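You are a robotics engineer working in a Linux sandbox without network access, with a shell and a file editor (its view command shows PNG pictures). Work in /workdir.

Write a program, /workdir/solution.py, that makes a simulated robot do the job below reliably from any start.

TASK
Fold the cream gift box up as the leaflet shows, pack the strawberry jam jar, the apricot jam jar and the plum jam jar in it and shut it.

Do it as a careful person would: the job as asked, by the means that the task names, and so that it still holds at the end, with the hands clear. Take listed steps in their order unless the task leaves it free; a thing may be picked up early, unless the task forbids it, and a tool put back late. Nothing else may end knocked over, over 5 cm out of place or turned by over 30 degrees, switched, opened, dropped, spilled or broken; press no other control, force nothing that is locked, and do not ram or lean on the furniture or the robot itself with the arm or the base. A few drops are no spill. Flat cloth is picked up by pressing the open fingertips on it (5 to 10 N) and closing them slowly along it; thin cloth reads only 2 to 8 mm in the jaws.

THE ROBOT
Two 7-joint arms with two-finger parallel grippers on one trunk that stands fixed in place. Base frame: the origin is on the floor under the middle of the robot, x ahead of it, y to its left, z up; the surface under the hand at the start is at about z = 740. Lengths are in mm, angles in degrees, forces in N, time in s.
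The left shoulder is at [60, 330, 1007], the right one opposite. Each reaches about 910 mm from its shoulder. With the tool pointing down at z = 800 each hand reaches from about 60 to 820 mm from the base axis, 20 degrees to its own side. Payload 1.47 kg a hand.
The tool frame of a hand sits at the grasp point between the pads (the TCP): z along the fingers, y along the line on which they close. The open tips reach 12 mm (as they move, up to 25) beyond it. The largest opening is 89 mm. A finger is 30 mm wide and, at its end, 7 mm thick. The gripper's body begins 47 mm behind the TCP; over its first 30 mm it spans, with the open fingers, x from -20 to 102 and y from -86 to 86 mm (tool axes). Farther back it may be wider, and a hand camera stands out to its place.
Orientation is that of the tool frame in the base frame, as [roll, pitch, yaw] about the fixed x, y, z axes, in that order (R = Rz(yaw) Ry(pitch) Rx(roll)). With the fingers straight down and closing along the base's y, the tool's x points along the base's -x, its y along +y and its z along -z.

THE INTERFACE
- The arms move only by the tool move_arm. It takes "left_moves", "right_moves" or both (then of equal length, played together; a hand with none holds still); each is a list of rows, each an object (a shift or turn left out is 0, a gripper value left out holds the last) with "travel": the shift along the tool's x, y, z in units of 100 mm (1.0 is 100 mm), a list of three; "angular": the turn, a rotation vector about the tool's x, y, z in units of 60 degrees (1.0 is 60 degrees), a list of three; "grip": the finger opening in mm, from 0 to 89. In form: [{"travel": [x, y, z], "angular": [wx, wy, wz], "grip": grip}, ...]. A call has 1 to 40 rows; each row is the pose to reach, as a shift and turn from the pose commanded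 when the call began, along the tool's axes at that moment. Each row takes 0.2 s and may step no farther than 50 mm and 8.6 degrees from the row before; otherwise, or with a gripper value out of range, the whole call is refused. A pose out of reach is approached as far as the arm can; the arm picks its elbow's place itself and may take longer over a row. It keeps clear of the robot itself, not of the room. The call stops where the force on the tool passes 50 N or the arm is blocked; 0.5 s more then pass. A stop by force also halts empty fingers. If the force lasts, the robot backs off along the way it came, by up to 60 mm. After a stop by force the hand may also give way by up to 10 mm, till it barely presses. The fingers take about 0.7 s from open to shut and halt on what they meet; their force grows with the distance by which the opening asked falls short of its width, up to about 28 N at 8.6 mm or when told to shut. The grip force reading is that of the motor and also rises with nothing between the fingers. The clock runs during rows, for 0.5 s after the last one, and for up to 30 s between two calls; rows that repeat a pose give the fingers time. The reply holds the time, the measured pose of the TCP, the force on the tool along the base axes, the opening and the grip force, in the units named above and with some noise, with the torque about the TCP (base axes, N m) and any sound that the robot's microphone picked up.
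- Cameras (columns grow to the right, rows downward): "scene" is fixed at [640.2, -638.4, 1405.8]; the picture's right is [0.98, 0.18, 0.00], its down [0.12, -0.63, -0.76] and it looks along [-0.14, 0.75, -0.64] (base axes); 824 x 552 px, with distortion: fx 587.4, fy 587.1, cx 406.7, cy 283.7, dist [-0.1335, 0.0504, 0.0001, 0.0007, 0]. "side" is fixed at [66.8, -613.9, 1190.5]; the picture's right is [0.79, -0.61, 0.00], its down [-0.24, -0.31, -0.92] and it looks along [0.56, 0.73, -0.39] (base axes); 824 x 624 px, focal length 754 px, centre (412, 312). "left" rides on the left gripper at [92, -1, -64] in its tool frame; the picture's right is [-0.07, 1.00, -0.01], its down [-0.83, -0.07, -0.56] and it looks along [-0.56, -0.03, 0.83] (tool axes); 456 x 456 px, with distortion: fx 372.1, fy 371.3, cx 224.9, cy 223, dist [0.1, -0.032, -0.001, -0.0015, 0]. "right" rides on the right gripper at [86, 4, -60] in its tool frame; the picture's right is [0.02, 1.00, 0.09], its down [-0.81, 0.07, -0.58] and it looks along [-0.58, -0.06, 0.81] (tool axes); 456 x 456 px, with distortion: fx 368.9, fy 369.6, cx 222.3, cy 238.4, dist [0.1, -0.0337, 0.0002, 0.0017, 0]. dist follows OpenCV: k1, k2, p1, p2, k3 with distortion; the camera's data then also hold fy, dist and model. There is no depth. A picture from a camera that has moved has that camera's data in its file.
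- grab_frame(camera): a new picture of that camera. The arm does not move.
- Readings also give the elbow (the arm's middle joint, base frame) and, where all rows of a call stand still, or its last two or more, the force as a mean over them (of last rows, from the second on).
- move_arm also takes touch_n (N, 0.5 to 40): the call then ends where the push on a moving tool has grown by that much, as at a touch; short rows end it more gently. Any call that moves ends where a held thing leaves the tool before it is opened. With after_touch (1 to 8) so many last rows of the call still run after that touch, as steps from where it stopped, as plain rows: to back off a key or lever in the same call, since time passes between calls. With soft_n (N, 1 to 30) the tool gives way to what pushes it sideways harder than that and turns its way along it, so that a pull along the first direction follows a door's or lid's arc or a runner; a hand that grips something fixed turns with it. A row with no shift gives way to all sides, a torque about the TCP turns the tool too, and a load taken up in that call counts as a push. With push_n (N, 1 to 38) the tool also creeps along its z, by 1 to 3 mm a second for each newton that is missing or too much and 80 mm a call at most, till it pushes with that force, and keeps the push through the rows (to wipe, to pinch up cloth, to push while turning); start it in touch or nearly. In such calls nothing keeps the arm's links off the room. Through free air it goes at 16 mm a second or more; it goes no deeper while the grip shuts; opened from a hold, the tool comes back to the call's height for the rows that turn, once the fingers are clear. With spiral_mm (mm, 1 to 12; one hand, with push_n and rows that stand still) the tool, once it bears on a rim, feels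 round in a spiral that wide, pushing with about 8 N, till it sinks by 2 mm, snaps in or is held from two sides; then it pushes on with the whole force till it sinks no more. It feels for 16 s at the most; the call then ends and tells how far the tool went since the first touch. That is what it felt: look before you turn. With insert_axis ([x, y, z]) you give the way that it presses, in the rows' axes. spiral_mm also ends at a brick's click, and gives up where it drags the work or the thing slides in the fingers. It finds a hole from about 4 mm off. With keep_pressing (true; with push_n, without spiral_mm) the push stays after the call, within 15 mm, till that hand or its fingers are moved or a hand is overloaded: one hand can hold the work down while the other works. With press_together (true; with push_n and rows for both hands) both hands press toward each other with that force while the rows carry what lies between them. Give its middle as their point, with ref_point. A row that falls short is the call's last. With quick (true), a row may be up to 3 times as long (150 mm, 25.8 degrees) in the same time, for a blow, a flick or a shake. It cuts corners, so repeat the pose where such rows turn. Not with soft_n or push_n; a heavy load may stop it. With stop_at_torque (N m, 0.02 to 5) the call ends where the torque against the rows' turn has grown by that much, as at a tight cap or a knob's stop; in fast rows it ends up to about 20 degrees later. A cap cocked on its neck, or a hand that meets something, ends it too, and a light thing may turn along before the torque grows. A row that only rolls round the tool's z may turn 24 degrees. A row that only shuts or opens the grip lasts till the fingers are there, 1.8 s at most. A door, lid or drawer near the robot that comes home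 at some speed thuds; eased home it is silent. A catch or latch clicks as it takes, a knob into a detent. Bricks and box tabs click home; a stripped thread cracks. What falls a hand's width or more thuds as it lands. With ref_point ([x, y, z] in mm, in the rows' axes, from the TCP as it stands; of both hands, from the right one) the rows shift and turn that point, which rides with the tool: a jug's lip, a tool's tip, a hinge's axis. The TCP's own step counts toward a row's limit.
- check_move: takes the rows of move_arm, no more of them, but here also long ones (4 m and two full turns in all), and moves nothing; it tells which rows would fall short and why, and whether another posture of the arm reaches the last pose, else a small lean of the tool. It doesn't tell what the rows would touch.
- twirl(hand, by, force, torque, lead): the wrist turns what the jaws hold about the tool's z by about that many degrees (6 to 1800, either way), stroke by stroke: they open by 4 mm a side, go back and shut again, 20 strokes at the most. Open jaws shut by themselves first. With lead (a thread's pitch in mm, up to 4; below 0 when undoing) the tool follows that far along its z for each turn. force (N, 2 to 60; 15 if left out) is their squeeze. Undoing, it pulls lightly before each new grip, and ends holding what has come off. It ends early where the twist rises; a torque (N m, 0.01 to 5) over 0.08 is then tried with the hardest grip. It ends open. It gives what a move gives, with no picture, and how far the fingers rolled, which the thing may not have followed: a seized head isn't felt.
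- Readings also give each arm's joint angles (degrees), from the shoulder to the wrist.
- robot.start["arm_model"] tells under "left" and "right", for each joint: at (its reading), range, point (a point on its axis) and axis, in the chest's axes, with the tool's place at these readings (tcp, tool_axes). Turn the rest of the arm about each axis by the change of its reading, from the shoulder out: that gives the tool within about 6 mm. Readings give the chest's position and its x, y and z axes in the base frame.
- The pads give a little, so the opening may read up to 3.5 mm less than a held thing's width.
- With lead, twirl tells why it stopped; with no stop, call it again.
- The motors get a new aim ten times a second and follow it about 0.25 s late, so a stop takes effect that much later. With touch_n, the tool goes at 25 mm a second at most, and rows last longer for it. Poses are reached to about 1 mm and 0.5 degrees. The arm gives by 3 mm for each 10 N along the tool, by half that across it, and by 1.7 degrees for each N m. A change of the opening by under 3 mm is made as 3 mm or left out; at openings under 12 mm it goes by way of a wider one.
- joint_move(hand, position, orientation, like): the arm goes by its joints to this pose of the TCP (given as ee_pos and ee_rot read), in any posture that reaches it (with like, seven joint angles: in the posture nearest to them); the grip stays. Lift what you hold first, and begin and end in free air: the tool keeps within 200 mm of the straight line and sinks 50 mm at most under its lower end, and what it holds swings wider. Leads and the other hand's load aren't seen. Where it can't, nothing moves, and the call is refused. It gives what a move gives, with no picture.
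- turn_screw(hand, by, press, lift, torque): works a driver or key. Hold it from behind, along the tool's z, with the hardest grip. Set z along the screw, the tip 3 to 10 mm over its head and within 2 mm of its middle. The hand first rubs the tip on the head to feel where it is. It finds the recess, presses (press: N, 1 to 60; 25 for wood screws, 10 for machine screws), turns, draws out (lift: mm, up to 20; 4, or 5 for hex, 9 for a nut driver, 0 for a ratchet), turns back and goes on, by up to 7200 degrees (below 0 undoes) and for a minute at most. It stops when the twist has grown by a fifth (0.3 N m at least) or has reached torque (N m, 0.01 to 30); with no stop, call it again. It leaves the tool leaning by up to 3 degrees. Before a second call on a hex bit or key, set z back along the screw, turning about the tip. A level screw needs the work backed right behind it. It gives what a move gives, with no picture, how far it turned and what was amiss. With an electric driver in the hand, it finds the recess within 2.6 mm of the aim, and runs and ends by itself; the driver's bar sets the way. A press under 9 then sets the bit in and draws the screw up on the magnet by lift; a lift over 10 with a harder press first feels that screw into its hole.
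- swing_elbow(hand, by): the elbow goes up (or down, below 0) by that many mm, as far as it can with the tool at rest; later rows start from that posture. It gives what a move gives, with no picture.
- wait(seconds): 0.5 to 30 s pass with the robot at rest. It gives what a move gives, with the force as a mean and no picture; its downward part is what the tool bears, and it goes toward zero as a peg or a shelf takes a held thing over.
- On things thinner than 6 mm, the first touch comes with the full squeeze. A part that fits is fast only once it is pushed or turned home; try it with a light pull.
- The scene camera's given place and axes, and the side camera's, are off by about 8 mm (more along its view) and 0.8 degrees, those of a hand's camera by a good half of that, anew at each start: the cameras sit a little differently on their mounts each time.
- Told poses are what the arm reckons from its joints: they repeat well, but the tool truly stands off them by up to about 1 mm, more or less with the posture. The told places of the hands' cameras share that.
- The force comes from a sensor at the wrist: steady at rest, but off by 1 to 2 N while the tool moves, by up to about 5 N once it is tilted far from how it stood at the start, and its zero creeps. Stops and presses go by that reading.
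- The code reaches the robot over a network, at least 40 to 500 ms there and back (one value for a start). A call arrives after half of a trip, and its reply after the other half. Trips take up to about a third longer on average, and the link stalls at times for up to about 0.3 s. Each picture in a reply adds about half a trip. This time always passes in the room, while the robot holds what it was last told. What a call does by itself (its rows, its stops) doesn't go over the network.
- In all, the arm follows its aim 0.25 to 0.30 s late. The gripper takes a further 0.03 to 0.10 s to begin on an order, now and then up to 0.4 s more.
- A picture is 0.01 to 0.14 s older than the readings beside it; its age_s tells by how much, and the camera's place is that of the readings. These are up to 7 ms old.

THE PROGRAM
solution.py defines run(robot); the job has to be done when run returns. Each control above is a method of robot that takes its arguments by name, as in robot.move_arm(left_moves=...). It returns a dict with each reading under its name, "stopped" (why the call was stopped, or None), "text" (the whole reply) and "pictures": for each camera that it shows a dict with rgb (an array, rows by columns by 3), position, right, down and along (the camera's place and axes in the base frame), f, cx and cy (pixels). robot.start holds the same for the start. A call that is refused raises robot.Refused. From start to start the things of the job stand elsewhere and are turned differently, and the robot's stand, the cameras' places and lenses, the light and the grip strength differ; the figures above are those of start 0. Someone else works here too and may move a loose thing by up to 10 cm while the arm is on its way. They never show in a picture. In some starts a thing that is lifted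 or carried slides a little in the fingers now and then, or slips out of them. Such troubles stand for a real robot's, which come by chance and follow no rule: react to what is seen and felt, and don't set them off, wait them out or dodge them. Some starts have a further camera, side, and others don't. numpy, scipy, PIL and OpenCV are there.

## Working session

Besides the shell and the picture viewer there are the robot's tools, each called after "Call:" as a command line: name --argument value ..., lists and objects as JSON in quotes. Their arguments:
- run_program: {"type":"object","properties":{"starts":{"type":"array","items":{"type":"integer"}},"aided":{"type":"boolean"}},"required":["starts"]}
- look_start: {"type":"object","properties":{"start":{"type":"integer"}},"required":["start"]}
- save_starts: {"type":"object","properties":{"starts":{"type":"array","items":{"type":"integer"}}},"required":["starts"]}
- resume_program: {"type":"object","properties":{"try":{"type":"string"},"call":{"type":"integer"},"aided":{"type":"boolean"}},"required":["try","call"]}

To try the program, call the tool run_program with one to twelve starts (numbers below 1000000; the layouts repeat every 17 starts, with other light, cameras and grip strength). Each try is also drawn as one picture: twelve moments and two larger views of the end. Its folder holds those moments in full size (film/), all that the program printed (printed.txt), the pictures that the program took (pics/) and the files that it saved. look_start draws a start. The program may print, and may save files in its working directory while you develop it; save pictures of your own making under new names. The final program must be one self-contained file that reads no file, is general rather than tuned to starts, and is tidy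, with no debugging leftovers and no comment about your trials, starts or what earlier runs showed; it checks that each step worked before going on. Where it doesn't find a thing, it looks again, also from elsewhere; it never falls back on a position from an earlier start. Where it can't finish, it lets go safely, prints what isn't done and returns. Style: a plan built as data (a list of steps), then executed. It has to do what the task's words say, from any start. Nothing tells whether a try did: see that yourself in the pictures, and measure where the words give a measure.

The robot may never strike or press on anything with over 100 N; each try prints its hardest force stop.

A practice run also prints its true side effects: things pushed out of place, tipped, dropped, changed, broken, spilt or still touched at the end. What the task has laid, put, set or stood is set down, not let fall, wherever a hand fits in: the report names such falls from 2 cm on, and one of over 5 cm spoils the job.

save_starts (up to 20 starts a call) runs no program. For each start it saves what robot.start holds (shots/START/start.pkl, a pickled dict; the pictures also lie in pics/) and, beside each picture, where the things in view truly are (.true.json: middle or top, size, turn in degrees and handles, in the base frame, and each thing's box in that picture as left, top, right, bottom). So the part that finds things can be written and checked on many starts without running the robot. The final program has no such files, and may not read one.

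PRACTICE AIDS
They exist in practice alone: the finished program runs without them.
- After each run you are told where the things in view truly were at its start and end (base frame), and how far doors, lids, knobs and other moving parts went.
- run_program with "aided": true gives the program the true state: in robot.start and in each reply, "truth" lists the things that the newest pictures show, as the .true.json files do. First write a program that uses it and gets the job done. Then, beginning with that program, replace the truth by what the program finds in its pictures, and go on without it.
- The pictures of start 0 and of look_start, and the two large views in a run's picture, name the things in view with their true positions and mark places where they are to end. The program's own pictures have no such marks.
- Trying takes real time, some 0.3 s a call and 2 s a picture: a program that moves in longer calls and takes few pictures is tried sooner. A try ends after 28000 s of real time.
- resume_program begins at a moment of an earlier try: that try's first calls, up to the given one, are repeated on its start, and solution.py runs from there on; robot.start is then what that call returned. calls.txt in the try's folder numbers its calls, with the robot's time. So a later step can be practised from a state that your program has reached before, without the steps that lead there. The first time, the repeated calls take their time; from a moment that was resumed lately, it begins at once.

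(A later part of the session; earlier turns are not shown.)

```bash
cd /workdir && cp -r src src_079 && ls && wc -l src/*.py && cat src/a_base.py
```

```text
__pycache__
dev
pics
runs
shots
solution.py
src
src_062
src_064
src_069
src_079
start0
  283 src/a_base.py
  179 src/b_model.py
  324 src/c_vision.py
  210 src/d_job.py
  155 src/e_prepare.py
  194 src/f_jars.py
  435 src/g_fold.py
  139 src/h_plan.py
 1919 total
"""Fold a cardboard gift box, pack three jam jars in it and shut it.

Lengths are in mm, angles in degrees, forces in N. The box frame has its origin
on the table under the middle of the box's base, with X to the right, Y toward
the lid and Z up. Hand movements are written for the right hand in that frame
and are mirrored for the left hand. The steps of the job are listed in PLAN.
"""
import re
from collections import namedtuple

import cv2
import numpy as np
from scipy import ndimage
from scipy.spatial import cKDTree
from scipy.spatial.transform import Rotation

LEFT, RIGHT = "left", "right"
HANDS = (LEFT, RIGHT)
SIGN = {LEFT: -1, RIGHT: 1}
EX, EY, EZ = np.eye(3)


class Setback(Exception):
    """A step went wrong."""


# ---------------------------------------------------------------- geometry

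def vec(*values):
    return np.array(values, float)


def unit(v):
    return np.asarray(v, float) / np.linalg.norm(v, axis=-1, keepdims=True)


def sind(angle):
    return np.sin(np.radians(angle))


def cosd(angle):
    return np.cos(np.radians(angle))


def wrap(angle):
    return (angle + 180) % 360 - 180


def heading(azimuth):
    return vec(cosd(azimuth), sind(azimuth), 0)


def azimuth_of(v):
    return np.degrees(np.arctan2(v[1], v[0]))


def rot(axis, angle):
    x, y, z = unit(axis)
    cross = np.array([[0, -z, y], [z, 0, -x], [-y, x, 0]])
    return np.eye(3) + sind(angle) * cross + (1 - cosd(angle)) * cross @ cross


def down(azimuth):
    """Fingers straight down, with the hand's camera toward the azimuth."""
    x = heading(azimuth)
    return np.column_stack([x, np.cross(-EZ, x), -EZ])


def lean(axes, azimuth, angle):
    """Tilt a hand so that its wrist goes toward the azimuth."""
    return rot(heading(azimuth + 90), angle) @ axes


def swung(point, axes, pivot, axis, angle):
    """A point and orientation, turned about a hinge."""
    turn = rot(axis, angle)
    return vec(*pivot) + turn @ (vec(*point) - pivot), turn @ axes


def finger_reach(opening):
    """How far the fingertips stand beyond the TCP."""
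    return np.sqrt(55 ** 2 - (opening / 2 - 9) ** 2) - 30


# ---------------------------------------------------------------- the robot

Pose = namedtuple("Pose", "position axes opening")
ELBOW_DRIFT = {LEFT: 10, RIGHT: 25}
FREE_AIR = 930
WRIST_TO_TCP = 247
WRIST_OFFSET = 76
FULL_STRETCH = 630
HAND_BODY = [(0, 0, -85, 58), (-45, 0, -95, 30), (90, 0, -80, 32), (55, 0, -110, 20), (0, 0, -150, 45), (0, 0, -210, 45)]


def hand_spheres(pose, extra=HAND_BODY):
    """Spheres (x, y, z, radius) that cover a hand's fingers, and more that are given in the tool frame."""
    tip = finger_reach(pose.opening)
    parts = np.array([(x, side * (pose.opening / 2 + out), tip - up, radius) for side in (1, -1) for x in (8, -8)
                      for out, up, radius in ((3, 6, 10), (8, 20, 13), (13, 36, 16), (20, 58, 24))] + extra)
    return np.column_stack([pose.position + parts[:, :3] @ pose.axes.T, parts[:, 3]])


class Kinematics:
    """Forward and inverse kinematics of one arm."""

    def __init__(self, start, hand):
        model, chest = start["arm_model"][hand], vec(*start["chest position"])
        self.home = np.array(model["at"])
        self.points = np.array(model["point"]) + chest
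        self.joint_axes = unit(model["axis"])
        self.tcp = vec(*model["tcp"]) + chest
        self.tool = Rotation.from_matrix(np.transpose(model["tool_axes"])).as_matrix()
        self.shoulder = self.points[0]
        self.roll_sign = np.sign(self.joint_axes[6] @ self.tool[:, 2])

    def forward(self, joints):
        """The TCP, the tool's axes, and a point and the axis of each joint."""
        turn, shift, points, axes = np.eye(3), np.zeros(3), [], []
        for point, axis, angle in zip(self.points, self.joint_axes, joints - self.home):
            points.append(turn @ point + shift)
            axes.append(turn @ axis)
            own = rot(axis, angle)
            shift = shift + turn @ (point - own @ point)
            turn = turn @ own
        return turn @ self.tcp + shift, turn @ self.tool, np.array(points), np.array(axes)

    def stretch(self, position, axes):
        """How far the wrist's centre is from the shoulder, for a pose near the end of the arm's reach."""
        offset = position - WRIST_TO_TCP * axes[:, 2] - self.shoulder
        along = offset @ axes[:, 2]
        return np.hypot(along, np.linalg.norm(offset - along * axes[:, 2]) - WRIST_OFFSET)

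    def reaching(self, pose, pivot):
        """The pose, leaned about the pivot toward the shoulder as far as the arm's length requires."""
        axis = np.cross(pose.axes[:, 2], pivot - self.shoulder)
        for angle in np.arange(0, 25, 0.5):
            position, axes = swung(pose.position, pose.axes, pivot, axis, angle)
            if self.stretch(position, axes) < FULL_STRETCH:
                break
        return Pose(position, axes, pose.opening)

    def inverse(self, position, axes, swivel=0):
        """Joint angles with the elbow up and the upper arm rolled by the swivel."""
        wrist = position - WRIST_TO_TCP * axes[:, 2] - self.shoulder
        joints = vec(azimuth_of(wrist) * self.joint_axes[0][2] - swivel, 10, swivel, 100, 0, 70, 0)
        free = [0, 1, 3, 4, 5]
        for _ in range(30):
            tcp, tool, points, spins = self.forward(joints)
            error = np.r_[position - tcp, 300 * np.cross(tool[:, 2], axes[:, 2])]
            if np.linalg.norm(error) < 0.1:
                break
            tilts = spins - np.outer(spins @ tool[:, 2], tool[:, 2])
            jacobian = np.vstack([np.cross(spins, tcp - points).T, 300 * tilts.T])[:, free]
            step = np.degrees(np.linalg.solve(jacobian.T @ jacobian + 100 * np.eye(5), jacobian.T @ error))
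            joints[free] += step * min(1, 20 / np.abs(step).max())
        joints[6] = azimuth_of((tool[:, 0] @ axes[:, 0], np.cross(tool[:, 0], axes[:, 0]) @ spins[6]))
        return joints


class Rig:
    """Both arms, driven along poses in the base frame."""

    MAX_ROWS = 40

    def __init__(self, robot, start):
        self.robot = robot
        self.reply = robot.start
        self.arms = {hand: Kinematics(start, hand) for hand in HANDS}
        self.aim = {hand: self.pose(hand) for hand in HANDS}
        self.clicks = 0

    def pose(self, hand):
        axes = Rotation.from_euler("xyz", self.reply[hand + "_ee_rot"], degrees=True).as_matrix()
        return Pose(vec(*self.reply[hand + "_ee_pos"]), axes, self.reply[hand + "_grip_width"])

    def joints(self, hand):
        return vec(*self.reply[hand + "_joint angles"])

    def force(self, hand):
        return vec(*self.reply.get(hand + "_mean force", self.reply[hand + "_force"]))

    def adopt_measured_pose(self, hand):
        self.aim[hand] = self.pose(hand)._replace(opening=self.aim[hand].opening)

    def settle(self):
        self.reply = self.robot.wait(seconds=0.5)

    def move(self, paths, step=40, turn=8, rest=0, loaded=False, **options):
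        """Follow one list of poses per hand. Returns why the arms were stopped, or None."""
        rows = self.interpolate(paths, step, turn)
        rows += rows[-1:] * rest
        while rows:
            batch = rows[:self.MAX_ROWS]
            moves = {hand + "_moves": [self._relative(hand, row[hand]) for row in batch] for hand in paths}
            self.reply = self.robot.move_arm(**moves, **options)
            self.clicks += str(self.reply.get("heard")).count("click")
            self.aim.update(batch[-1])
            stopped = self.reply["stopped"]
            cut_short = stopped or "".join(str(note) for key, note in self.reply.items() if "out of reach" in key)
            if cut_short or "push_n" in options:
                for hand in paths:
                    self.adopt_measured_pose(hand)
            if stopped and (loaded or "held thing left" not in stopped):
                return stopped
            last = re.search(r"row (\d+)", cut_short)
            rows = rows[max(1, int(last.group(1)) - bool(stopped)) if last else len(batch):]
            rows = self.interpolate({hand: [row[hand] for row in rows] for hand in paths}, step + 1, turn + 0.5)
        return None

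    def travel(self, goals, loaded=False, detour=lambda hand, path: path):
        """Go through free air, rolling each wrist the way that its range allows."""
        for hand in goals:
            if np.linalg.norm(self.pose(hand).position - self.aim[hand].position) > 6:
                self.adopt_measured_pose(hand)
            self.tend_posture(hand, self.aim[hand])
        paths = {hand: detour(hand, self._route(hand, goal)) for hand, goal in goals.items()}
        by_wall = LEFT in goals and max(self.swivel(LEFT, self.aim[LEFT]), self.swivel(LEFT, goals[LEFT])) > 8
        pace = dict(loaded=True) if loaded else dict(step=70, turn=20, quick=True)
        for indices in np.array_split(range(max(map(len, paths.values()))), 3 if by_wall else 1):
            leg = {hand: [path[min(index, len(path) - 1)] for index in indices] for hand, path in paths.items()}
            if by_wall:
                self.tend_posture(LEFT, leg[LEFT][-1])
            stopped = self.move(leg, rest=1, **pace)
            if stopped:
                raise Setback(stopped)
        for hand, goal in goals.items():
            if np.linalg.norm(self.pose(hand).position - goal.position) > 25:
                raise Setback(f"the {hand} hand did not get to its place")

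    def swivel(self, hand, pose):
        """The roll of the upper arm that keeps the left elbow off the wall beside it."""
        if hand == RIGHT:
            return 0
        return np.clip(-1.1 * self.arms[hand].inverse(pose.position, pose.axes)[1], -8, 26)

    def tend_posture(self, hand, coming):
        """With the tool at rest, set the elbow for the coming pose and turn back a wrist that has flipped over."""
        (position, axes, _), joints, swivel = self.aim[hand], self.joints(hand), self.swivel(hand, coming)
        wanted = self.arms[hand].inverse(position, axes, swivel)
        drifted = abs(joints[2] - swivel) > ELBOW_DRIFT[hand] and np.abs(wanted - joints).max() < 70
        flipped = joints[5] < 0 < wanted[5] and position[2] > FREE_AIR
        if (drifted or flipped) and abs(wanted[6]) < 172:
            try:
                self.reply = self.robot.joint_move(
                    hand=hand, position=position.tolist(), like=wanted.tolist(),
                    orientation=Rotation.from_matrix(axes).as_euler("xyz", degrees=True).tolist())
            except self.robot.Refused:
                pass

    def _route(self, hand, goal):
        arm, start = self.arms[hand], self.aim[hand]
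        normal = np.cross(start.axes[:, 2], goal.axes[:, 2]) + 1e-9
        tilt = azimuth_of((start.axes[:, 2] @ goal.axes[:, 2], np.linalg.norm(normal)))
        roll = azimuth_of(((rot(normal, tilt) @ start.axes).T @ goal.axes)[:, 0])
        needed = (arm.inverse(goal.position, goal.axes)[6] - self.joints(hand)[6]) * arm.roll_sign
        roll += 360 * np.round((needed - roll) / 360)
        return [Pose(start.position + t * (goal.position - start.position),
                     rot(normal, t * tilt) @ start.axes @ rot(EZ, t * roll),
                     start.opening + t * (goal.opening - start.opening)) for t in (1 / 3, 2 / 3, 1)]

    def interpolate(self, paths, step, turn):
        rows, here = [], {hand: self.aim[hand] for hand in paths}
        for goals in zip(*paths.values()):
            there = dict(zip(paths, goals))
            shifts = {hand: there[hand].position - here[hand].position for hand in paths}
            turns = {hand: Rotation.from_matrix(here[hand].axes.T @ there[hand].axes).as_rotvec()
                     for hand in paths}
            count = max(max(np.linalg.norm(shifts[hand]) / step, np.degrees(np.linalg.norm(turns[hand])) / turn)
                        for hand in paths)
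            for t in np.linspace(0, 1, max(1, int(np.ceil(count))) + 1)[1:]:
                rows.append({hand: Pose(here[hand].position + t * shifts[hand],
                                        here[hand].axes @ Rotation.from_rotvec(t * turns[hand]).as_matrix(),
                                        (1 - t) * here[hand].opening + t * there[hand].opening)
                             for hand in paths})
            here = there
        return rows

    def _relative(self, hand, pose):
        position, axes, _ = self.aim[hand]
        return {"travel": (axes.T @ (pose.position - position) / 100).tolist(),
                "angular": (Rotation.from_matrix(axes.T @ pose.axes).as_rotvec(degrees=True) / 60).tolist(),
                "grip": float(np.clip(pose.opening, 0, 89))}
```

```bash
cd /workdir && cat src/g_fold.py
```

```text
# ---------------------------------------------------------------- steps: folding
# A crease springs back to about half of the angle that it was bent to, so each one is overbent.

FRONT, BACK = -1, 1
END_NAME = {FRONT: "front", BACK: "back"}
# For raising a wall: the hand's first tilt toward it, how far it is swung, and how far the ear flattens meanwhile.
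WALL_SWING = {FRONT: (12, 57, 15), BACK: (28, 65, 0)}
PAD = 16
ARM_STIFFNESS = 2.2
LID_HINGE = vec(57.5, 59.3)
LID_PRESS_X = -35
FLAP_BENT = 38


def view_from_side(hands):
    hands.fly((200, 0, 110), FROM_SIDE, 60)


def view_from_front(hands):
    hands.fly((180, -80, 110), down(-100), 60)


def view_from_above(hands):
    job = hands.job
    job.travel({name: hands.pose(name, ((200, -20, 190), down(-20), 89), job.work_place) for name in hands.names})


def view_wings(hands):
    hands.fly((150, 25, 175), lean(FROM_MIDDLE, 0, 45), 50)


def hold_down(hands, x, opening, force):
    axes, spot = lean(FROM_SIDE, 0, 22), (PAD, 0, 0)
    hands.stop_pressing(50)
    hands.fly((x, 0, 55), axes, opening, spot)
    hands.touch(vec(x, 0, CARD), axes, opening, spot)
    hands.press(force)
    hands.job.locate(hands.job.look())
    if np.linalg.norm(hands.tip(spot)[:2] - (x, 0)) > 8:
        raise Setback("the blank has moved")


def hold_inside(hands):
    """Nudge the lid back with the hand and press on the base between the raised walls."""
    hands.fly((60, -65, 85), FROM_SIDE, 30)
    hands.go([((60, -4, 85), FROM_SIDE, 30)], step=25)
    hands.touch(vec(60, -4, CARD), FROM_SIDE, 30)
    hands.press(22)


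def leave_hold(hands, out):
    hands.stop_pressing(90)
    hands.shift((out, -20, 0))
    view_from_front(hands)


def hold_side_wall(hands, height):
    grip = Tip((89.8, -8, height), lean(FROM_FRONT, -90, hands.lean_needed((90, 0, 0), 8, 25)))
    hands.fly((100, -30, 85), grip.axes, 26)
    hands.go([((89.8, -12, 75), grip.axes, 26), grip._replace(opening=26)])
    hands.go([grip])
    hands.shift((0, 0, -2), step=1, rest=1)
    if hands.rig.pose(hands.name).opening < 6:
        raise Setback("the fingers missed the side wall")
    return grip


def leave_side_wall(hands):
    hands.shift((0, 0, 2), 26, rest=3)
    hands.shift((0, -12, 60))
    Hands(hands.job, *HANDS).fly((250, -60, 170), down(-85), 60)


def rub_up_edge(hands, edge, path, force=7):
    """Push a pad against a cut edge that lies on the table and carry it up along a path of (in, up)."""
    def at(inward, up):
        return vec(edge[0] + PAD - inward, edge[1], up), FROM_SIDE

    hands.fly(*at(-9, 40))
    level = hands.touch(*at(-9, 0), otherwise=0.5) - 0.2
    unloaded, inward = hands.force()[0], force / ARM_STIFFNESS
    for _ in range(4):
        hands.go([at(inward, level)], step=3, rest=1)
        lacking = force - (hands.force()[0] - unloaded)
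        if abs(lacking) < 1.8:
            break
        inward += lacking / ARM_STIFFNESS
    hands.go([at(inward + more, level + up) for more, up in path], step=7, rest=1)
    hands.go([at(-12, path[-1][1]), at(-12, path[-1][1] + 20)], step=12)


def bend_ear(hands, end):
    path = [(51 - 51 * cosd(a) + 2.5 * sind(a), 51 * sind(a) + 2.5 * cosd(a) - 2.5) for a in np.linspace(0, 45, 8)[1:]]
    rub_up_edge(hands, (140, 78 * end), path)
    view_from_side(hands)


def bend_side(hands):
    rub_up_edge(hands, (212, 0), [(0.6, 10), (3, 21), (6.5, 32), (11.5, 42), (21, 52)])
    hands.fly((230, -80, 90), down(-100), 60)


def raise_wall(hands, end):
    """Get a finger under the bent ear, pinch it and swing its wall up."""
    tilt, top, flatten = WALL_SWING[end]
    axes = rot(EY, 45) @ lean(down(90 * end), 90 * end, tilt)
    grip = vec(107, 78 * end, 18.5)

    def under(point, opening=44):
        return point, axes, opening, (0, end * opening / 2, 0)

    def raised(by):
        on_ear = swung(grip, axes, (90, 0, CARD / 2), EY, flatten * by / top)
        return swung(*on_ear, (0, HALF_DEPTH * end, CARD / 2), end * EX, by)

    low = 8 + PAD * sind(tilt) * cosd(45)
    hands.fly(*under((150, 78 * end, 45)))
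    hands.go([under((145, 78 * end, low)), under((130, 78 * end, low))]
             + [under(grip + (1.5, 0, -1.5), opening) for opening in (44, 34, 24, 14, 6)] + [(grip, axes)],
             step=12, rest=3)
    if hands.rig.pose(hands.name).opening < 0.5:
        raise Setback("the fingers missed the ear")
    hands.go([raised(by) for by in np.linspace(5, top, 13)], rest=1)
    point, turned = raised(top / 2)
    hands.go([raised(top * share) for share in (0.87, 0.75, 0.62, 0.5)]
             + [(point, turned, 30)] * 3 + [(point - 50 * turned[:, 2], turned, 30)])
    hands.shift((20, 0, 30))
    view_from_side(hands)


def push_until_hard(hands, pushing, spot):
    """Fold a wall on inward until it lies almost on the base."""
    for angle in range(148, 190, 5):
        hands.go([pushing(angle)], step=3, rest=2)
        if np.linalg.norm(hands.force()) > 40 or hands.tip(spot)[2] < 13:
            return


def pad_on_flap(angle, length, overlap):
    """Where (out, up) from its hinge a pad's corner is that pushes a flap's rim to the angle."""
    if angle <= 90:
        return length * cosd(angle) + 1.5 * sind(angle), max(5, 1.5 + length * sind(angle) - overlap)
    return point_on_flap(angle, length - overlap)


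def point_on_flap(angle, radius):
    """A point (out, up) of a flap's outer face."""
    return radius * cosd(angle) + 1.5 * sind(angle), 1.5 + radius * sind(angle) - 1.5 * cosd(angle)


def crease_back_wall(hands):
    """Pull the lid upright by its rim, then slide down behind it and overbend the back wall."""
    spot = (PAD, 0, 0)

    def at(x, out, up, tilt, opening):
        return (x, HALF_DEPTH + out, up), lean(FROM_FRONT, 90, tilt), opening, spot

    def pulling(angle):
        return at(32, *pad_on_flap(angle, 218, 25), np.interp(angle, (30, 70, 90, 110), (-15, 0, 0, 15)), 30)

    def pushing(angle, radius=53, x=0, opening=0):
        return at(x, *point_on_flap(angle, radius), np.interp(angle, (122, 137, 160), (25, 18, 10)), opening)

    hands.fly((150, -20, 200), down(-110), 30)
    hands.fly(*at(32, 198, 165, -20, 30))
    hands.go([at(32, 211, 85, -15, 30)] + [pulling(angle) for angle in range(30, 111, 10)])
    hands.go([pushing(118, 130, 15, 30), pushing(120, 80), pushing(122), pushing(130), pushing(140)], step=20)
    push_until_hard(hands, pushing, spot)
    hands.go([pushing(150), pushing(135), pushing(125, 55), pushing(115, 130, 15), pulling(100), pulling(85),
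              at(32, 16, 235, 0, 30)], rest=2)
    hands.fly((60, -100, 235), FROM_FRONT, 60)


def crease_front_wall(hands):
    """Push the front wall up by its rim and overbend it."""
    spot, x, start = (-PAD, 0, 0), -24, min(hands.box["front wall"], 90)

    def pushing(angle, away=0):
        out, up = pad_on_flap(angle, WALL_HEIGHT, np.interp(angle, (20, 45, 90, 130), (16, 10, 7, 8)))
        return (x, -HALF_DEPTH - out - away, up), lean(FROM_FRONT, -90, np.interp(angle, (90, 130), (0, 20))), 0, spot

    hands.fly((x, -125, 90), FROM_FRONT, 0, spot)
    hands.go([pushing(start, 10)] + [pushing(angle) for angle in np.linspace(start, 140, 16)], step=15)
    push_until_hard(hands, pushing, spot)
    hands.go([pushing(angle) for angle in range(150, 74, -15)] + [((x, -80, 75), FROM_FRONT, 0, spot)], rest=2)
    hands.fly((150, -120, 110), FROM_FRONT, 60)


def fold_ear(hands, end):
    """Sweep the ear round its hinge from behind, and on until it lies almost against its wall."""
    outside = lean(FROM_FRONT, 0, 42)
    inside = lean(outside, -90, 14) if end == BACK else outside

    def at(x, inward, z=14, axes=outside):
        return (x, end * (57.5 - inward), z), axes

    hands.fly(*at(185, -60, 40))
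    hands.go([at(160, -60), at(113, -60)], step=25)
    hands.go([at(116, -50), at(126, -34), at(131, -16), at(129, 0), at(123, 13), at(113, 24, 15), at(97, 32, 17, inside),
              at(80, 41, 18, inside), at(64, 38, 18, inside), at(59, 29, 18, inside)], step=14, rest=1)
    hands.go([at(62, 38, 22, inside), at(66, 40, 78, inside), ((165, -20, 85), outside)], step=25)


def raise_side(hands):
    """Slip a finger under the bent side panel and swing it upright."""
    def at(x, z):
        return (x, -2, z), lean(FROM_FRONT, 0, 40), 24, (0, -12, 0)

    def raised(angle, radius=104):
        return at(SIDE_HINGE + radius * cosd(angle), 1.5 + radius * sind(angle))

    hands.fly(*at(226, 40))
    hands.go([at(224, 6.5), at(212, 6.5), at(200, 7)] + [raised(angle) for angle in range(10, 101, 10)], step=20)
    hands.go([raised(85), raised(70), raised(55), raised(50, 150)], step=30)
    hands.fly((205, -70, 130), down(-110), 60)


def astride(hands, inner, outer, z):
    """The fingers on either side of a side wall, with their inner faces at those X."""
    tilt = hands.lean_needed((60, 0, 0), 0, 15)
    return Tip(((inner + outer) / 2, -4, z + PAD * sind(tilt)), lean(FROM_FRONT, -90, tilt), outer - inner)


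def roll_over(hands):
    """Push the raised side upright and its inner wall on over the ears."""
    tilt = hands.lean_needed((60, 0, 0), 0, 15)

    def pushing(x, z, opening=56):
        axes = lean(down(np.interp(x, (90, 200), (-90, -115))), -90, tilt)
        return (x, -4, z), axes, opening, (0, opening / 2 + 5, 0)

    def raising(angle):
        return pushing(SIDE_HINGE + 102 * cosd(angle), 1.5 + 102 * sind(angle), np.interp(angle, (45, 85), (16, 56)))

    def rolling(outer, roll):
        top = WALL_HEIGHT * heading(outer)[:2] + WALL_TOP * heading(outer + roll / 2)[:2]
        return pushing(*(top + point_on_flap(outer + roll, 45) + (SIDE_HINGE, PAD * sind(tilt))))

    hands.fly(*pushing(215, 120, 16))
    hands.go([pushing(215, 55, 16)] + [raising(angle) for angle in range(32, 93, 10)] + [rolling(87, 30)], step=20)
    hands.go([rolling(85, roll) for roll in (45, 60, 75, 90)], step=7)


def catch_sprung_side(hands):
    """Push a side that was rolled before upright with one finger, and bring the other over its inner wall."""
    tilt = hands.lean_needed((60, 0, 0), 0, 15)

    def at(x, z, opening, slant=12):
        axes = lean(lean(down(-90 - 1.6 * slant), -90, tilt), 0, slant)
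        return (x, -4 - slant, z + PAD * sind(tilt)), axes, opening, (0, -opening / 2, 0)

    hands.fly(*at(150, 85, 85))
    hands.go([at(150, 41, 85), at(130, 44, 85), at(117, 49, 85), at(106, 52, 80), at(100, 54, 72), at(100, 54, 60),
              at(101, 54, 50, 8)], step=10)


def draw_down(hands, pinch):
    """Pull the pinched walls down ever harder, bearing on the inner one, so that its tabs enter their slots."""
    clicks, level, offset = hands.rig.clicks, hands.tip()[2], vec(3, 0, -7)
    for _ in range(12):
        hands.go([pinch._replace(point=pinch.point + offset)], step=1.5, rest=2)
        force, sunk = hands.force(), level - hands.tip()[2]
        if hands.rig.clicks > clicks or np.linalg.norm(force) > 38 or sunk > 12 or offset[2] + sunk < -26:
            break
        offset += (*(force[:2] + (10, 0)) / 4, -3)
    hands.go([pinch._replace(point=pinch.point - (sunk + 3) * EZ)], step=2, rest=1)


def roll_side(hands):
    """Roll the inner wall in, squeeze both walls together and press its tabs into their slots."""
    def go(places, **options):
        return hands.go([astride(hands, *place) for place in places], **options)

    job, rolled_before = hands.job, hands.name in hands.job.rolled
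    (catch_sprung_side if rolled_before else roll_over)(hands)
    job.rolled.setdefault(hands.name, hands.rig.clicks)
    if go([(51, 104, 61), (52, 102, 53), (53, 100, 46), (57, 98, 33), (60, 98, 25), (63, 98, 17)][rolled_before:],
          step=4, rest=1, touch_n=15):
        raise Setback("the inner wall jammed")
    go([(67, 97, 16), (71, 96, 17), (75, 95.5, 18), (79, 95, 19), (83, 95, 20), (89.8, 89.8, 20)], step=1, rest=4)
    if hands.rig.pose(hands.name).opening > 13:
        go([(70, 99, z) for z in (20, 20, 8)] + [(89.8, 89.8, 8)] * 6 + [(83, 97, z) for z in (8, 8, 8, 20)]
           + [(89.8, 89.8, 20)], step=5, rest=4)
    if not 7 < hands.rig.pose(hands.name).opening < 13:
        raise Setback("the inner wall did not come down")
    draw_down(hands, astride(hands, 89.8, 89.8, 20))
    go([(84.5, 99, 14)] * 5 + [(78, 102, z) for z in (18, 18, 80, 80)] + [(88, 88, 75)] * 3)
    go([(87, 87, 66), (87, 87, 56)], step=2, rest=1)
    hands.press(22)
    hands.stop_pressing(35)
    if hands.rig.clicks == job.rolled[hands.name]:
        raise Setback("the tabs did not click home")
    view_from_front(hands)


def bend_wings(hands):
    """Pinch the wings of the upright lid from above and turn them forward."""
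    axes, grip = lean(FROM_MIDDLE, 0, 22), vec(116, 54, 128)

    def turned(angle):
        return swung(grip, axes, (WING_HINGE, 54, 0), -EZ, angle)

    hands.fly((230, -30, 210), axes, 30)
    hands.fly((150, 54, 200), axes, 30)
    hands.go([(grip, axes, 30)])
    hands.go([(grip, axes)])
    hands.go([turned(angle) for angle in range(8, 97, 8)])
    point, axes_at_rest = turned(50)
    hands.go([turned(angle) for angle in range(90, 49, -8)] + [(point, axes_at_rest, 30)] * 3
             + [(point - 45 * axes_at_rest[:, 2], axes_at_rest, 30)])
    view_wings(hands)


def crease_wing(hands):
    """The first hand takes its wing and the lid between the fingers and closes them, while the other holds the flap."""
    worker, holder = (Hands(hands.job, name) for name in hands.names)
    axes = lean(FROM_MIDDLE, 0, 55)

    def at(x, front, back):
        return (x, front, 126), axes, back - front, (PAD, (front - back) / 2, 0)

    def closed(angle, radius, back):
        return at(82.5 + radius * cosd(angle), 56 - radius * sind(angle), back)

    def by_flap(x, opening):
        return (x, 57, 190), axes, opening

    holder.fly(*by_flap(115, 36))
    holder.go([by_flap(60, 36)])
    holder.go([by_flap(60, 0)])
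    worker.fly(*at(140, 25, 70))
    worker.go([at(125, 27, 70), closed(50, 38, 68), closed(75, 37, 68), closed(100, 35, 66)], step=10)
    worker.go([closed(120, 35, 65), closed(140, 34, 63), closed(160, 33, 61), at(50, 52, 60)], step=6, rest=2)
    worker.go([closed(150, 33, 62), closed(120, 35, 66), closed(95, 40, 68), at(110, 14, 70), at(130, 14, 70)], step=15)
    holder.go([by_flap(60, 36)] * 3 + [by_flap(115, 36)])
    view_wings(hands)


def on_flap(lid, flap, along):
    """A point (Y, Z) of the tuck flap's outer face, or with a flap angle of 0 and along below 0, of the lid's."""
    hinge = LID_HINGE + LID_LENGTH * heading(90 + lid)[:2]
    return hinge + along * heading(90 + lid + flap)[:2] + 1.5 * heading(lid + flap)[:2]


def bend_flap(hands):
    """Press on the tuck flap's edge, toward the lid's hinge, until its crease gives, and carry it forward and down."""
    lid, start = hands.box["lid"], hands.box["tuck flap"]

    def on_edge(flap, away):
        edge = on_flap(np.interp(flap, (start, start + 15, start + 50, 104), (lid, lid + 3, lid - 4, 12)), flap, FLAP_LENGTH)
        slant = azimuth_of(edge - LID_HINGE)
        return vec(0, *edge + away * heading(slant)[:2]), lean(down(-110), -90, 0.8 * (slant - 90))

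    if start >= FLAP_BENT:
        return
    hands.fly((150, -40, 245), down(-110))
    hands.go([on_edge(start, 20)])
    offset = hands.touch(*on_edge(start, -1)) - on_edge(start, 0)[0][2]
    hands.go([on_edge(flap, offset - 1.5) for flap in np.linspace(start, 102, 8)], step=5, rest=1)
    hands.go([on_edge(flap, offset) for flap in (90, 75, 60)] + [on_edge(60, 15)])
    hands.shift((0, 0, 30))
    hands.fly((110, 0, 240), FROM_SIDE, 50)


def behind_wall(x, y, z):
    return (x, y, z), lean(down(102), 12, 62), 0, (-PAD, 0, 0)


def turn_box(hands):
    """If the box's back is out of the hand's reach, take the box by its side wall and turn it."""
    def reached(turn):
        return hands.reaches(behind_wall(90, 85, 45), hands.box.changed({"yaw": hands.box["yaw"] - SIGN[hands.name] * turn}))

    if reached(0):
        return
    turn = next((turn for turn in range(0, 40, 2) if reached(turn)), 40) + 3
    point, axes, _, _ = hold_side_wall(hands, 40)
    hands.go([swung(point, axes, (0, 0, 0), -EZ, angle) for angle in np.linspace(0, turn, 10)], rest=1)
    hands.job.box = hands.box.changed({"yaw": hands.box["yaw"] - SIGN[hands.name] * turn})
    leave_side_wall(hands)


def back_the_box(hands):
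    """Set the fingertips behind the back wall, so that it can't give way."""
    hands.fly(*behind_wall(115, 88, 70))
    hands.go([behind_wall(90, 80, 45), behind_wall(45, 72, 38)])
    hands.go([behind_wall(45, 55.5, 38)], step=3)


def leave_back(hands):
    hands.shift((0, 17, 0), step=10)
    hands.shift((70, 16, 40))
    hands.fly((200, 0, 170), FROM_SIDE, 60)


def expect_little_force(hands):
    if np.linalg.norm(hands.force()) > 11:
        raise Setback("the tuck flap does not go in")


def tuck_in(hands):
    """With one finger on the flap and one on the lid, steer the flap in behind the front wall."""
    def steering(lid, flap, away=(0, 0)):
        front = on_flap(lid, flap, np.interp(flap, (70, 100), (27, 34)))
        span = on_flap(lid, 0, -34) - heading(lid)[:2] - front
        tilt, opening = (azimuth_of(span), np.linalg.norm(span)) if azimuth_of(span) > 0 else (0, np.clip(span[0], 42, 50))
        return (LID_PRESS_X, *front + away), lean(FROM_MIDDLE, -90, tilt), opening, (0, -opening / 2, 0)

    # A lid that has been bent before gives way sooner.
    lids = [np.interp(hands.box["lid"], (0, 46), ends) for ends in ((0, 46), (6, 58), (20, 58), (42, 57), (52, 55))]
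    hands.fly(*steering(lids[0], 50, (0, 35)))
    unloaded, give = hands.force()[1], 0
    hands.go([steering(lid, flap) for lid, flap in zip(lids, (50, 65, 78, 90))], step=8)
    for lid, flap in ((lids[-1], 99), (55, 107), (60, 112), (65, 113), (70, 111), (74, 104)):
        expect_little_force(hands)
        hands.go([steering(lid, flap, (give, 0))], step=5, rest=2)
        give = np.clip(1.6 * (unloaded - hands.force()[1]) / ARM_STIFFNESS, 0, 7)


def shut_lid(hands):
    def pressing(lid, tilt):
        return (LID_PRESS_X, *on_flap(lid, 0, -34)), lean(FROM_MIDDLE, -90, tilt), 48, (0, 24, 0)

    if hands.box["lid"] < 72:
        tuck_in(hands)
    else:
        hands.fly(*pressing(55, 20))
    for lid, tilt in ((76, 20), (80, 6), (86, -5), (91.5, -8)):
        expect_little_force(hands)
        hands.go([pressing(lid, tilt)], step=4, rest=1)
    hands.shift((0, 0, 40), step=10, rest=3)
    hands.shift((0, 0, 90))
    hands.fly((110, -70, 150), down(-100), 60)
```

```bash
cd /workdir && cat src/h_plan.py
```

```text
# ---------------------------------------------------------------- the plan

Step = namedtuple("Step", "name hands action arguments folds checks back", defaults=((), None, {}, 0))
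Step.__doc__ = """An action of some hands. After a step with folds (panels and their usual angles) the box is
found anew, and the panels in checks must lie in their ranges. A failed step is taken up again, back steps earlier."""

TRIES = 4


def end_wall_steps(end):
    wall, ear = f"{END_NAME[end]} wall", f"right {END_NAME[end]} ear"
    return [
        Step(f"bend the {ear} up", [RIGHT], bend_ear, [end], {ear: 19}, {ear: (12, 70)}),
        Step(f"raise the {wall}", [RIGHT], raise_wall, [end], {wall: 26, ear: 24}, {wall: (17, 80)}, back=1),
    ]


def overbend_step(end, action):
    wall = f"{END_NAME[end]} wall"
    ears = {f"{side} {END_NAME[end]} ear": -43 for side in HANDS}
    return Step(f"fold the {wall} upright", [RIGHT], action, [], {wall: 98, "lid": 0, **ears}, {wall: (84, 120)})


def side_steps(side):
    outer, top, inner = f"{side} outer wall", f"{side} wall top", f"{side} inner wall"
    ears = {end: f"{side} {END_NAME[end]} ear" for end in (FRONT, BACK)}
    return [Step(f"fold the {ear} in", [side], fold_ear, [end], {ear: 83}, {ear: (68, 115)}) for end, ear in ears.items()] + [
        Step(f"bend the {side} side up", [side], bend_side, [], {outer: 1, top: 10, inner: 2}, {top: (4, 60)}),
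        Step(f"raise the {side} side", [side], raise_side, [], {outer: 40, top: 15, inner: 3}, {outer: (28, 80)}, back=1),
        Step(f"roll the {inner} in", [side], roll_side, [],
             {outer: 90, top: 89, inner: 91, ears[FRONT]: 90, ears[BACK]: 90, "front wall": 89.5, "back wall": 89.5},
             {outer: (78, 112)}),
    ]


PLAN = [
    Step("find the blank and the jars", HANDS, survey),
    Step("set aside the jars that are in the way", HANDS, clear_jars),
    Step("slide the blank to the work place", [RIGHT], slide_blank, back=1),
    Step("measure the blank closely", HANDS, calibrate),
    Step("hold the base down", [LEFT], hold_down, [50, 72, 26], back=2),
    *end_wall_steps(BACK),
    *end_wall_steps(FRONT),
    Step("hold the left side down", [LEFT], hold_down, [184, 85, 28]),
    overbend_step(BACK, crease_back_wall),
    overbend_step(FRONT, crease_front_wall),
    Step("hold the base between the walls", [RIGHT], hold_inside),
    Step("let go of the left side", [LEFT], leave_hold, [0], {"back wall": 89}, {"back wall": (70, 110)}),
    *side_steps(LEFT),
    Step("hold the left wall", [LEFT], hold_side_wall, [30]),
    Step("let go of the base", [RIGHT], leave_hold, [130], {}),
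    *side_steps(RIGHT),
    Step("let go of the left wall", [LEFT], leave_side_wall, [], {}),
    Step("pack the first jar", HANDS, pack_jar, [(0, 24)], {}),
    Step("pack the second jar", HANDS, pack_jar, [(35, -16)], {}),
    Step("pack the third jar", HANDS, pack_jar, [(-35, -16)], {}),
    Step("turn the box into reach", [LEFT], turn_box, [], {}),
    Step("bend the lid's wings", HANDS, bend_wings, [], {"left lid wing": 48, "right lid wing": 48},
         {"left lid wing": (25, 100), "right lid wing": (25, 100)}),
    *[Step(f"fold the {side} wing in", [side, other], crease_wing, [], {f"{side} lid wing": 91, "lid": 0},
           {f"{side} lid wing": (80, 110)}) for side, other in ((RIGHT, LEFT), (LEFT, RIGHT))],
    Step("back the box", [LEFT], back_the_box, [], {}),
    Step("bend the tuck flap", [RIGHT], bend_flap, [], {"lid": 2, "tuck flap": 52},
         {"lid": (-20, 100), "tuck flap": (FLAP_BENT, 125)}),
    Step("shut the lid", [RIGHT], shut_lid, [], {"lid": 90, "tuck flap": 89}, {"lid": (85, 100)}, back=2),
    Step("take the hands away", [LEFT], leave_back, [], {"lid": 90}, {"lid": (83, 100)}, back=3),
]


def faults(job, step):
    """Look at the box and list the step's folds that are not as they should be."""
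    if step.folds is not None:
        views = job.look()
        job.locate(views, step.folds, step.checks)
        job.track_jars(views)
        count, share = agreement(job.box, views)
        if count > 300 and share < 0.35:
            return ["the box does not look as it should"]
    return [f"the {panel} stands at {job.box[panel]:.0f} degrees"
            for panel, (low, high) in step.checks.items() if not low <= job.box[panel] <= high]


def take_step(job, step):
    hands = Hands(job, *step.hands)
    step.action(hands, *step.arguments)
    if faults(job, step):
        view_from_above(hands)
        seen = faults(job, step)
        if seen:
            raise Setback(" and ".join(seen))


def recover(job, step):
    """Get the step's hands clear, renew the other hand's hold and see how the box stands now."""
    free = [hand for hand in step.hands if not (job.carry and job.carry.hand == hand)]
    if job.table:
        Hands(job, *free).back_off()
        for hand, force in list(job.presses.items()):
            Hands(job, hand).press(force)
        view_from_above(Hands(job, *free))
        faults(job, step._replace(folds=step.folds or {}))


def let_go(job):
    """Put back a jar that is still in the hand and take both hands off the box."""
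    if job.carry:
        job.carry.set_aside(job.carry.jar.origin)
    for hand in HANDS:
        Hands(job, hand).back_off()


def attempt(action, job, *arguments):
    """Run an action and return what went wrong, or None."""
    try:
        action(job, *arguments)
    except (Setback, job.robot.Refused) as trouble:
        return trouble
    return None


def run(robot):
    job, index, failures = Job(robot), 0, [0] * len(PLAN)
    while index < len(PLAN):
        step = PLAN[index]
        trouble = attempt(take_step, job, step)
        if trouble is None:
            index += 1
            continue
        print(f"Could not {step.name}: {trouble}.")
        failures[index] += 1
        if failures[index] == TRIES:
            attempt(let_go, job)
            print("Not done:", "; ".join(step.name for step in PLAN[index:]) + ".")
            return
        attempt(recover, job, step)
        index -= step.back
    print("The box is folded, packed and shut.")
```

```bash
cd /workdir && cat dev/d.sh dev/f.sh dev/g.sh; grep -n "" runs/079_start31/log.txt | sed -n 1,60p | cut -c1-260
```

```text
# d.sh run from to
cd /workdir; awk -v a=$2 -v b=$3 '{ if (match($0,/^ \[[0-9]+\]/)) n=substr($0,3,RLENGTH-3)+0; if (n>=a && n<=b) print }' runs/$1/detail.txt | sed 's/\.[0-9]\b//g; s/\. / /g; s/\.\]/]/g; s/  */ /g; s/\[ /[/g' | cut -c1-${4:-170}
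sh /workdir/dev/d.sh $1 $2 $3 260 | sed -E 's/ (lbe|lfe|rbe|rfe|liw|low|lwt|riw|row|rwt)=[-0-9]+//g; s/\| [lr] \[[^]]*\] F\[[^]]*\] g[0-9]+ //; s/stopped stopped//; s/; the commanded.*//' | grep -v "^ JM"
sh /workdir/dev/d.sh $1 $2 $3 260 | sed -E 's/ (bw|fw|lbe|lfe|rbe|rfe)=[-0-9]+//g; s/\| [lr] \[[^]]*\] F\[[^]]*\] g[0-9]+ //; s/stopped stopped//; s/; the commanded.*//' | grep -v "^ JM"
1:0 [0] t=0 find the blank and the jars
2:     err[-2.  -1.3 -1.2 -0.4]  work [ 507.5    2.5  736.  -100. ] jars [603. 315.] [741. 114.] [546. 190.]
3:1 [35] t=61 set aside the jars that are in the way
4:2 [89] t=148 slide the blank to the work place
5: loc 1328 0.99 err[-1.3 -1. -1.2 -0.4] 
6: loc 1387 0.99 err[-1.4 -0.6 -0.9 -0.2] 
7: loc 1351 0.99 err[-0.6 -0.6 -0.8 -0. ] 
8: loc 1369 0.98 err[-1.3 -1.1 -0.9 0.1] 
9: loc 1443 0.99 err[-0.5 -0.5 -1.5 -0.3] 
10:3 [140] t=224 measure the blank closely
11:     err[-0.3 -0.7 -1.5 -0.4]  work [ 507.5    2.5  736.  -100. ] jars [625. 348.] [750. 155.] [497. 357.]
12:4 [161] t=250 hold the base down
13: loc 1061 0.95 err[-0.3 -0.9 -1.5 -0.4] 
14:5 [171] t=263 bend the right back ear up
15: loc 912 0.95 err[-0.3 -0.5 -1.5 -0.4] rbe=0
16: loc 1093 0.96 err[-0.5 -1. -1.5 -0.4] rbe=0(0)
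17:   SETBACK the right back ear stands at 0 degrees
18:Could not bend the right back ear up: the right back ear stands at 0 degrees.
19: loc 1090 0.96 err[-0.4 -0.8 -1.5 0. ] rbe=0(0)
20:5 [200] t=300 bend the right back ear up
21: loc 904 0.95 err[-0.9 -1.4 -1.5 -0.3] rbe=0
22: loc 1093 0.96 err[-0.8 -1.7 -1.5 -0.3] rbe=0(0)
23:   SETBACK the right back ear stands at 0 degrees
24:Could not bend the right back ear up: the right back ear stands at 0 degrees.
25: loc 1088 0.96 err[-0.9 -1.6 -1.5 -0.3] rbe=0(0)
26:5 [228] t=338 bend the right back ear up
27: loc 898 0.95 err[-0.8 -0.7 -1.5 -0.1] rbe=1
28: loc 1084 0.96 err[-0.9 -1. -1.5 -0.1] rbe=2(2)
29:   SETBACK the right back ear stands at 2 degrees
30:Could not bend the right back ear up: the right back ear stands at 2 degrees.
31: loc 1083 0.96 err[-1. -1.9 -1.5 -0.1] rbe=2(2)
32:5 [256] t=376 bend the right back ear up
33: loc 849 0.94 err[-1.1 -1.3 -1.5 -0.3] rbe=23(24)
34:6 [269] t=395 raise the back wall
35: loc 762 0.92 err[-0.6 -0.9 -1.5 -0.1] bw=26(26)
36:7 [280] t=417 bend the right front ear up
37: loc 729 0.90 err[-0.3 -1.1 -1.5 -0.4] rfe=24
38:8 [293] t=437 raise the front wall
39: loc 752 0.86 err[-0.3 -1.1 -1.5 -0.2] fw=26(26)
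40:9 [304] t=460 hold the left side down
41: loc 831 0.91 err[-0.8 -1. -1.5 -0.4] 
42:10 [316] t=476 fold the back wall upright
43: loc 1159 0.81 err[-0.9 -0.8 -1.5 -0.2] bw=98(98)
44:11 [336] t=515 fold the front wall upright
45: loc 701 0.77 err[-0.2 -0.3 -1.5 0. ] fw=95
46:12 [354] t=548 hold the base between the walls
47:13 [359] t=566 let go of the left side
48: loc 624 0.82 err[ 0.1 -1.1 -1.5 -0.1] bw=84(84)
49:14 [368] t=577 fold the left front ear in
50: loc 704 0.79 err[ 0.7 -0.4 -1.5 -0.7] lfe=89(85)
51:15 [377] t=595 fold the left back ear in
52: loc 733 0.79 err[ 0.8 -0.3 -1.5 -0.7] lbe=85
53:16 [386] t=612 bend the left side up
54: loc 640 0.88 err[-0.9 -1. -1.5 -0.4] lwt=11(15)
55:17 [398] t=634 raise the left side
56: loc 674 0.88 err[-0.7 -0.9 -1.5 -0.4] low=40
57:18 [407] t=655 roll the left inner wall in
58:   !! 419 heard click, click
59: loc 533 0.83 err[ 0. -0.7 -1.5 -0.5] low=90
60:19 [431] t=715 hold the left wall
```

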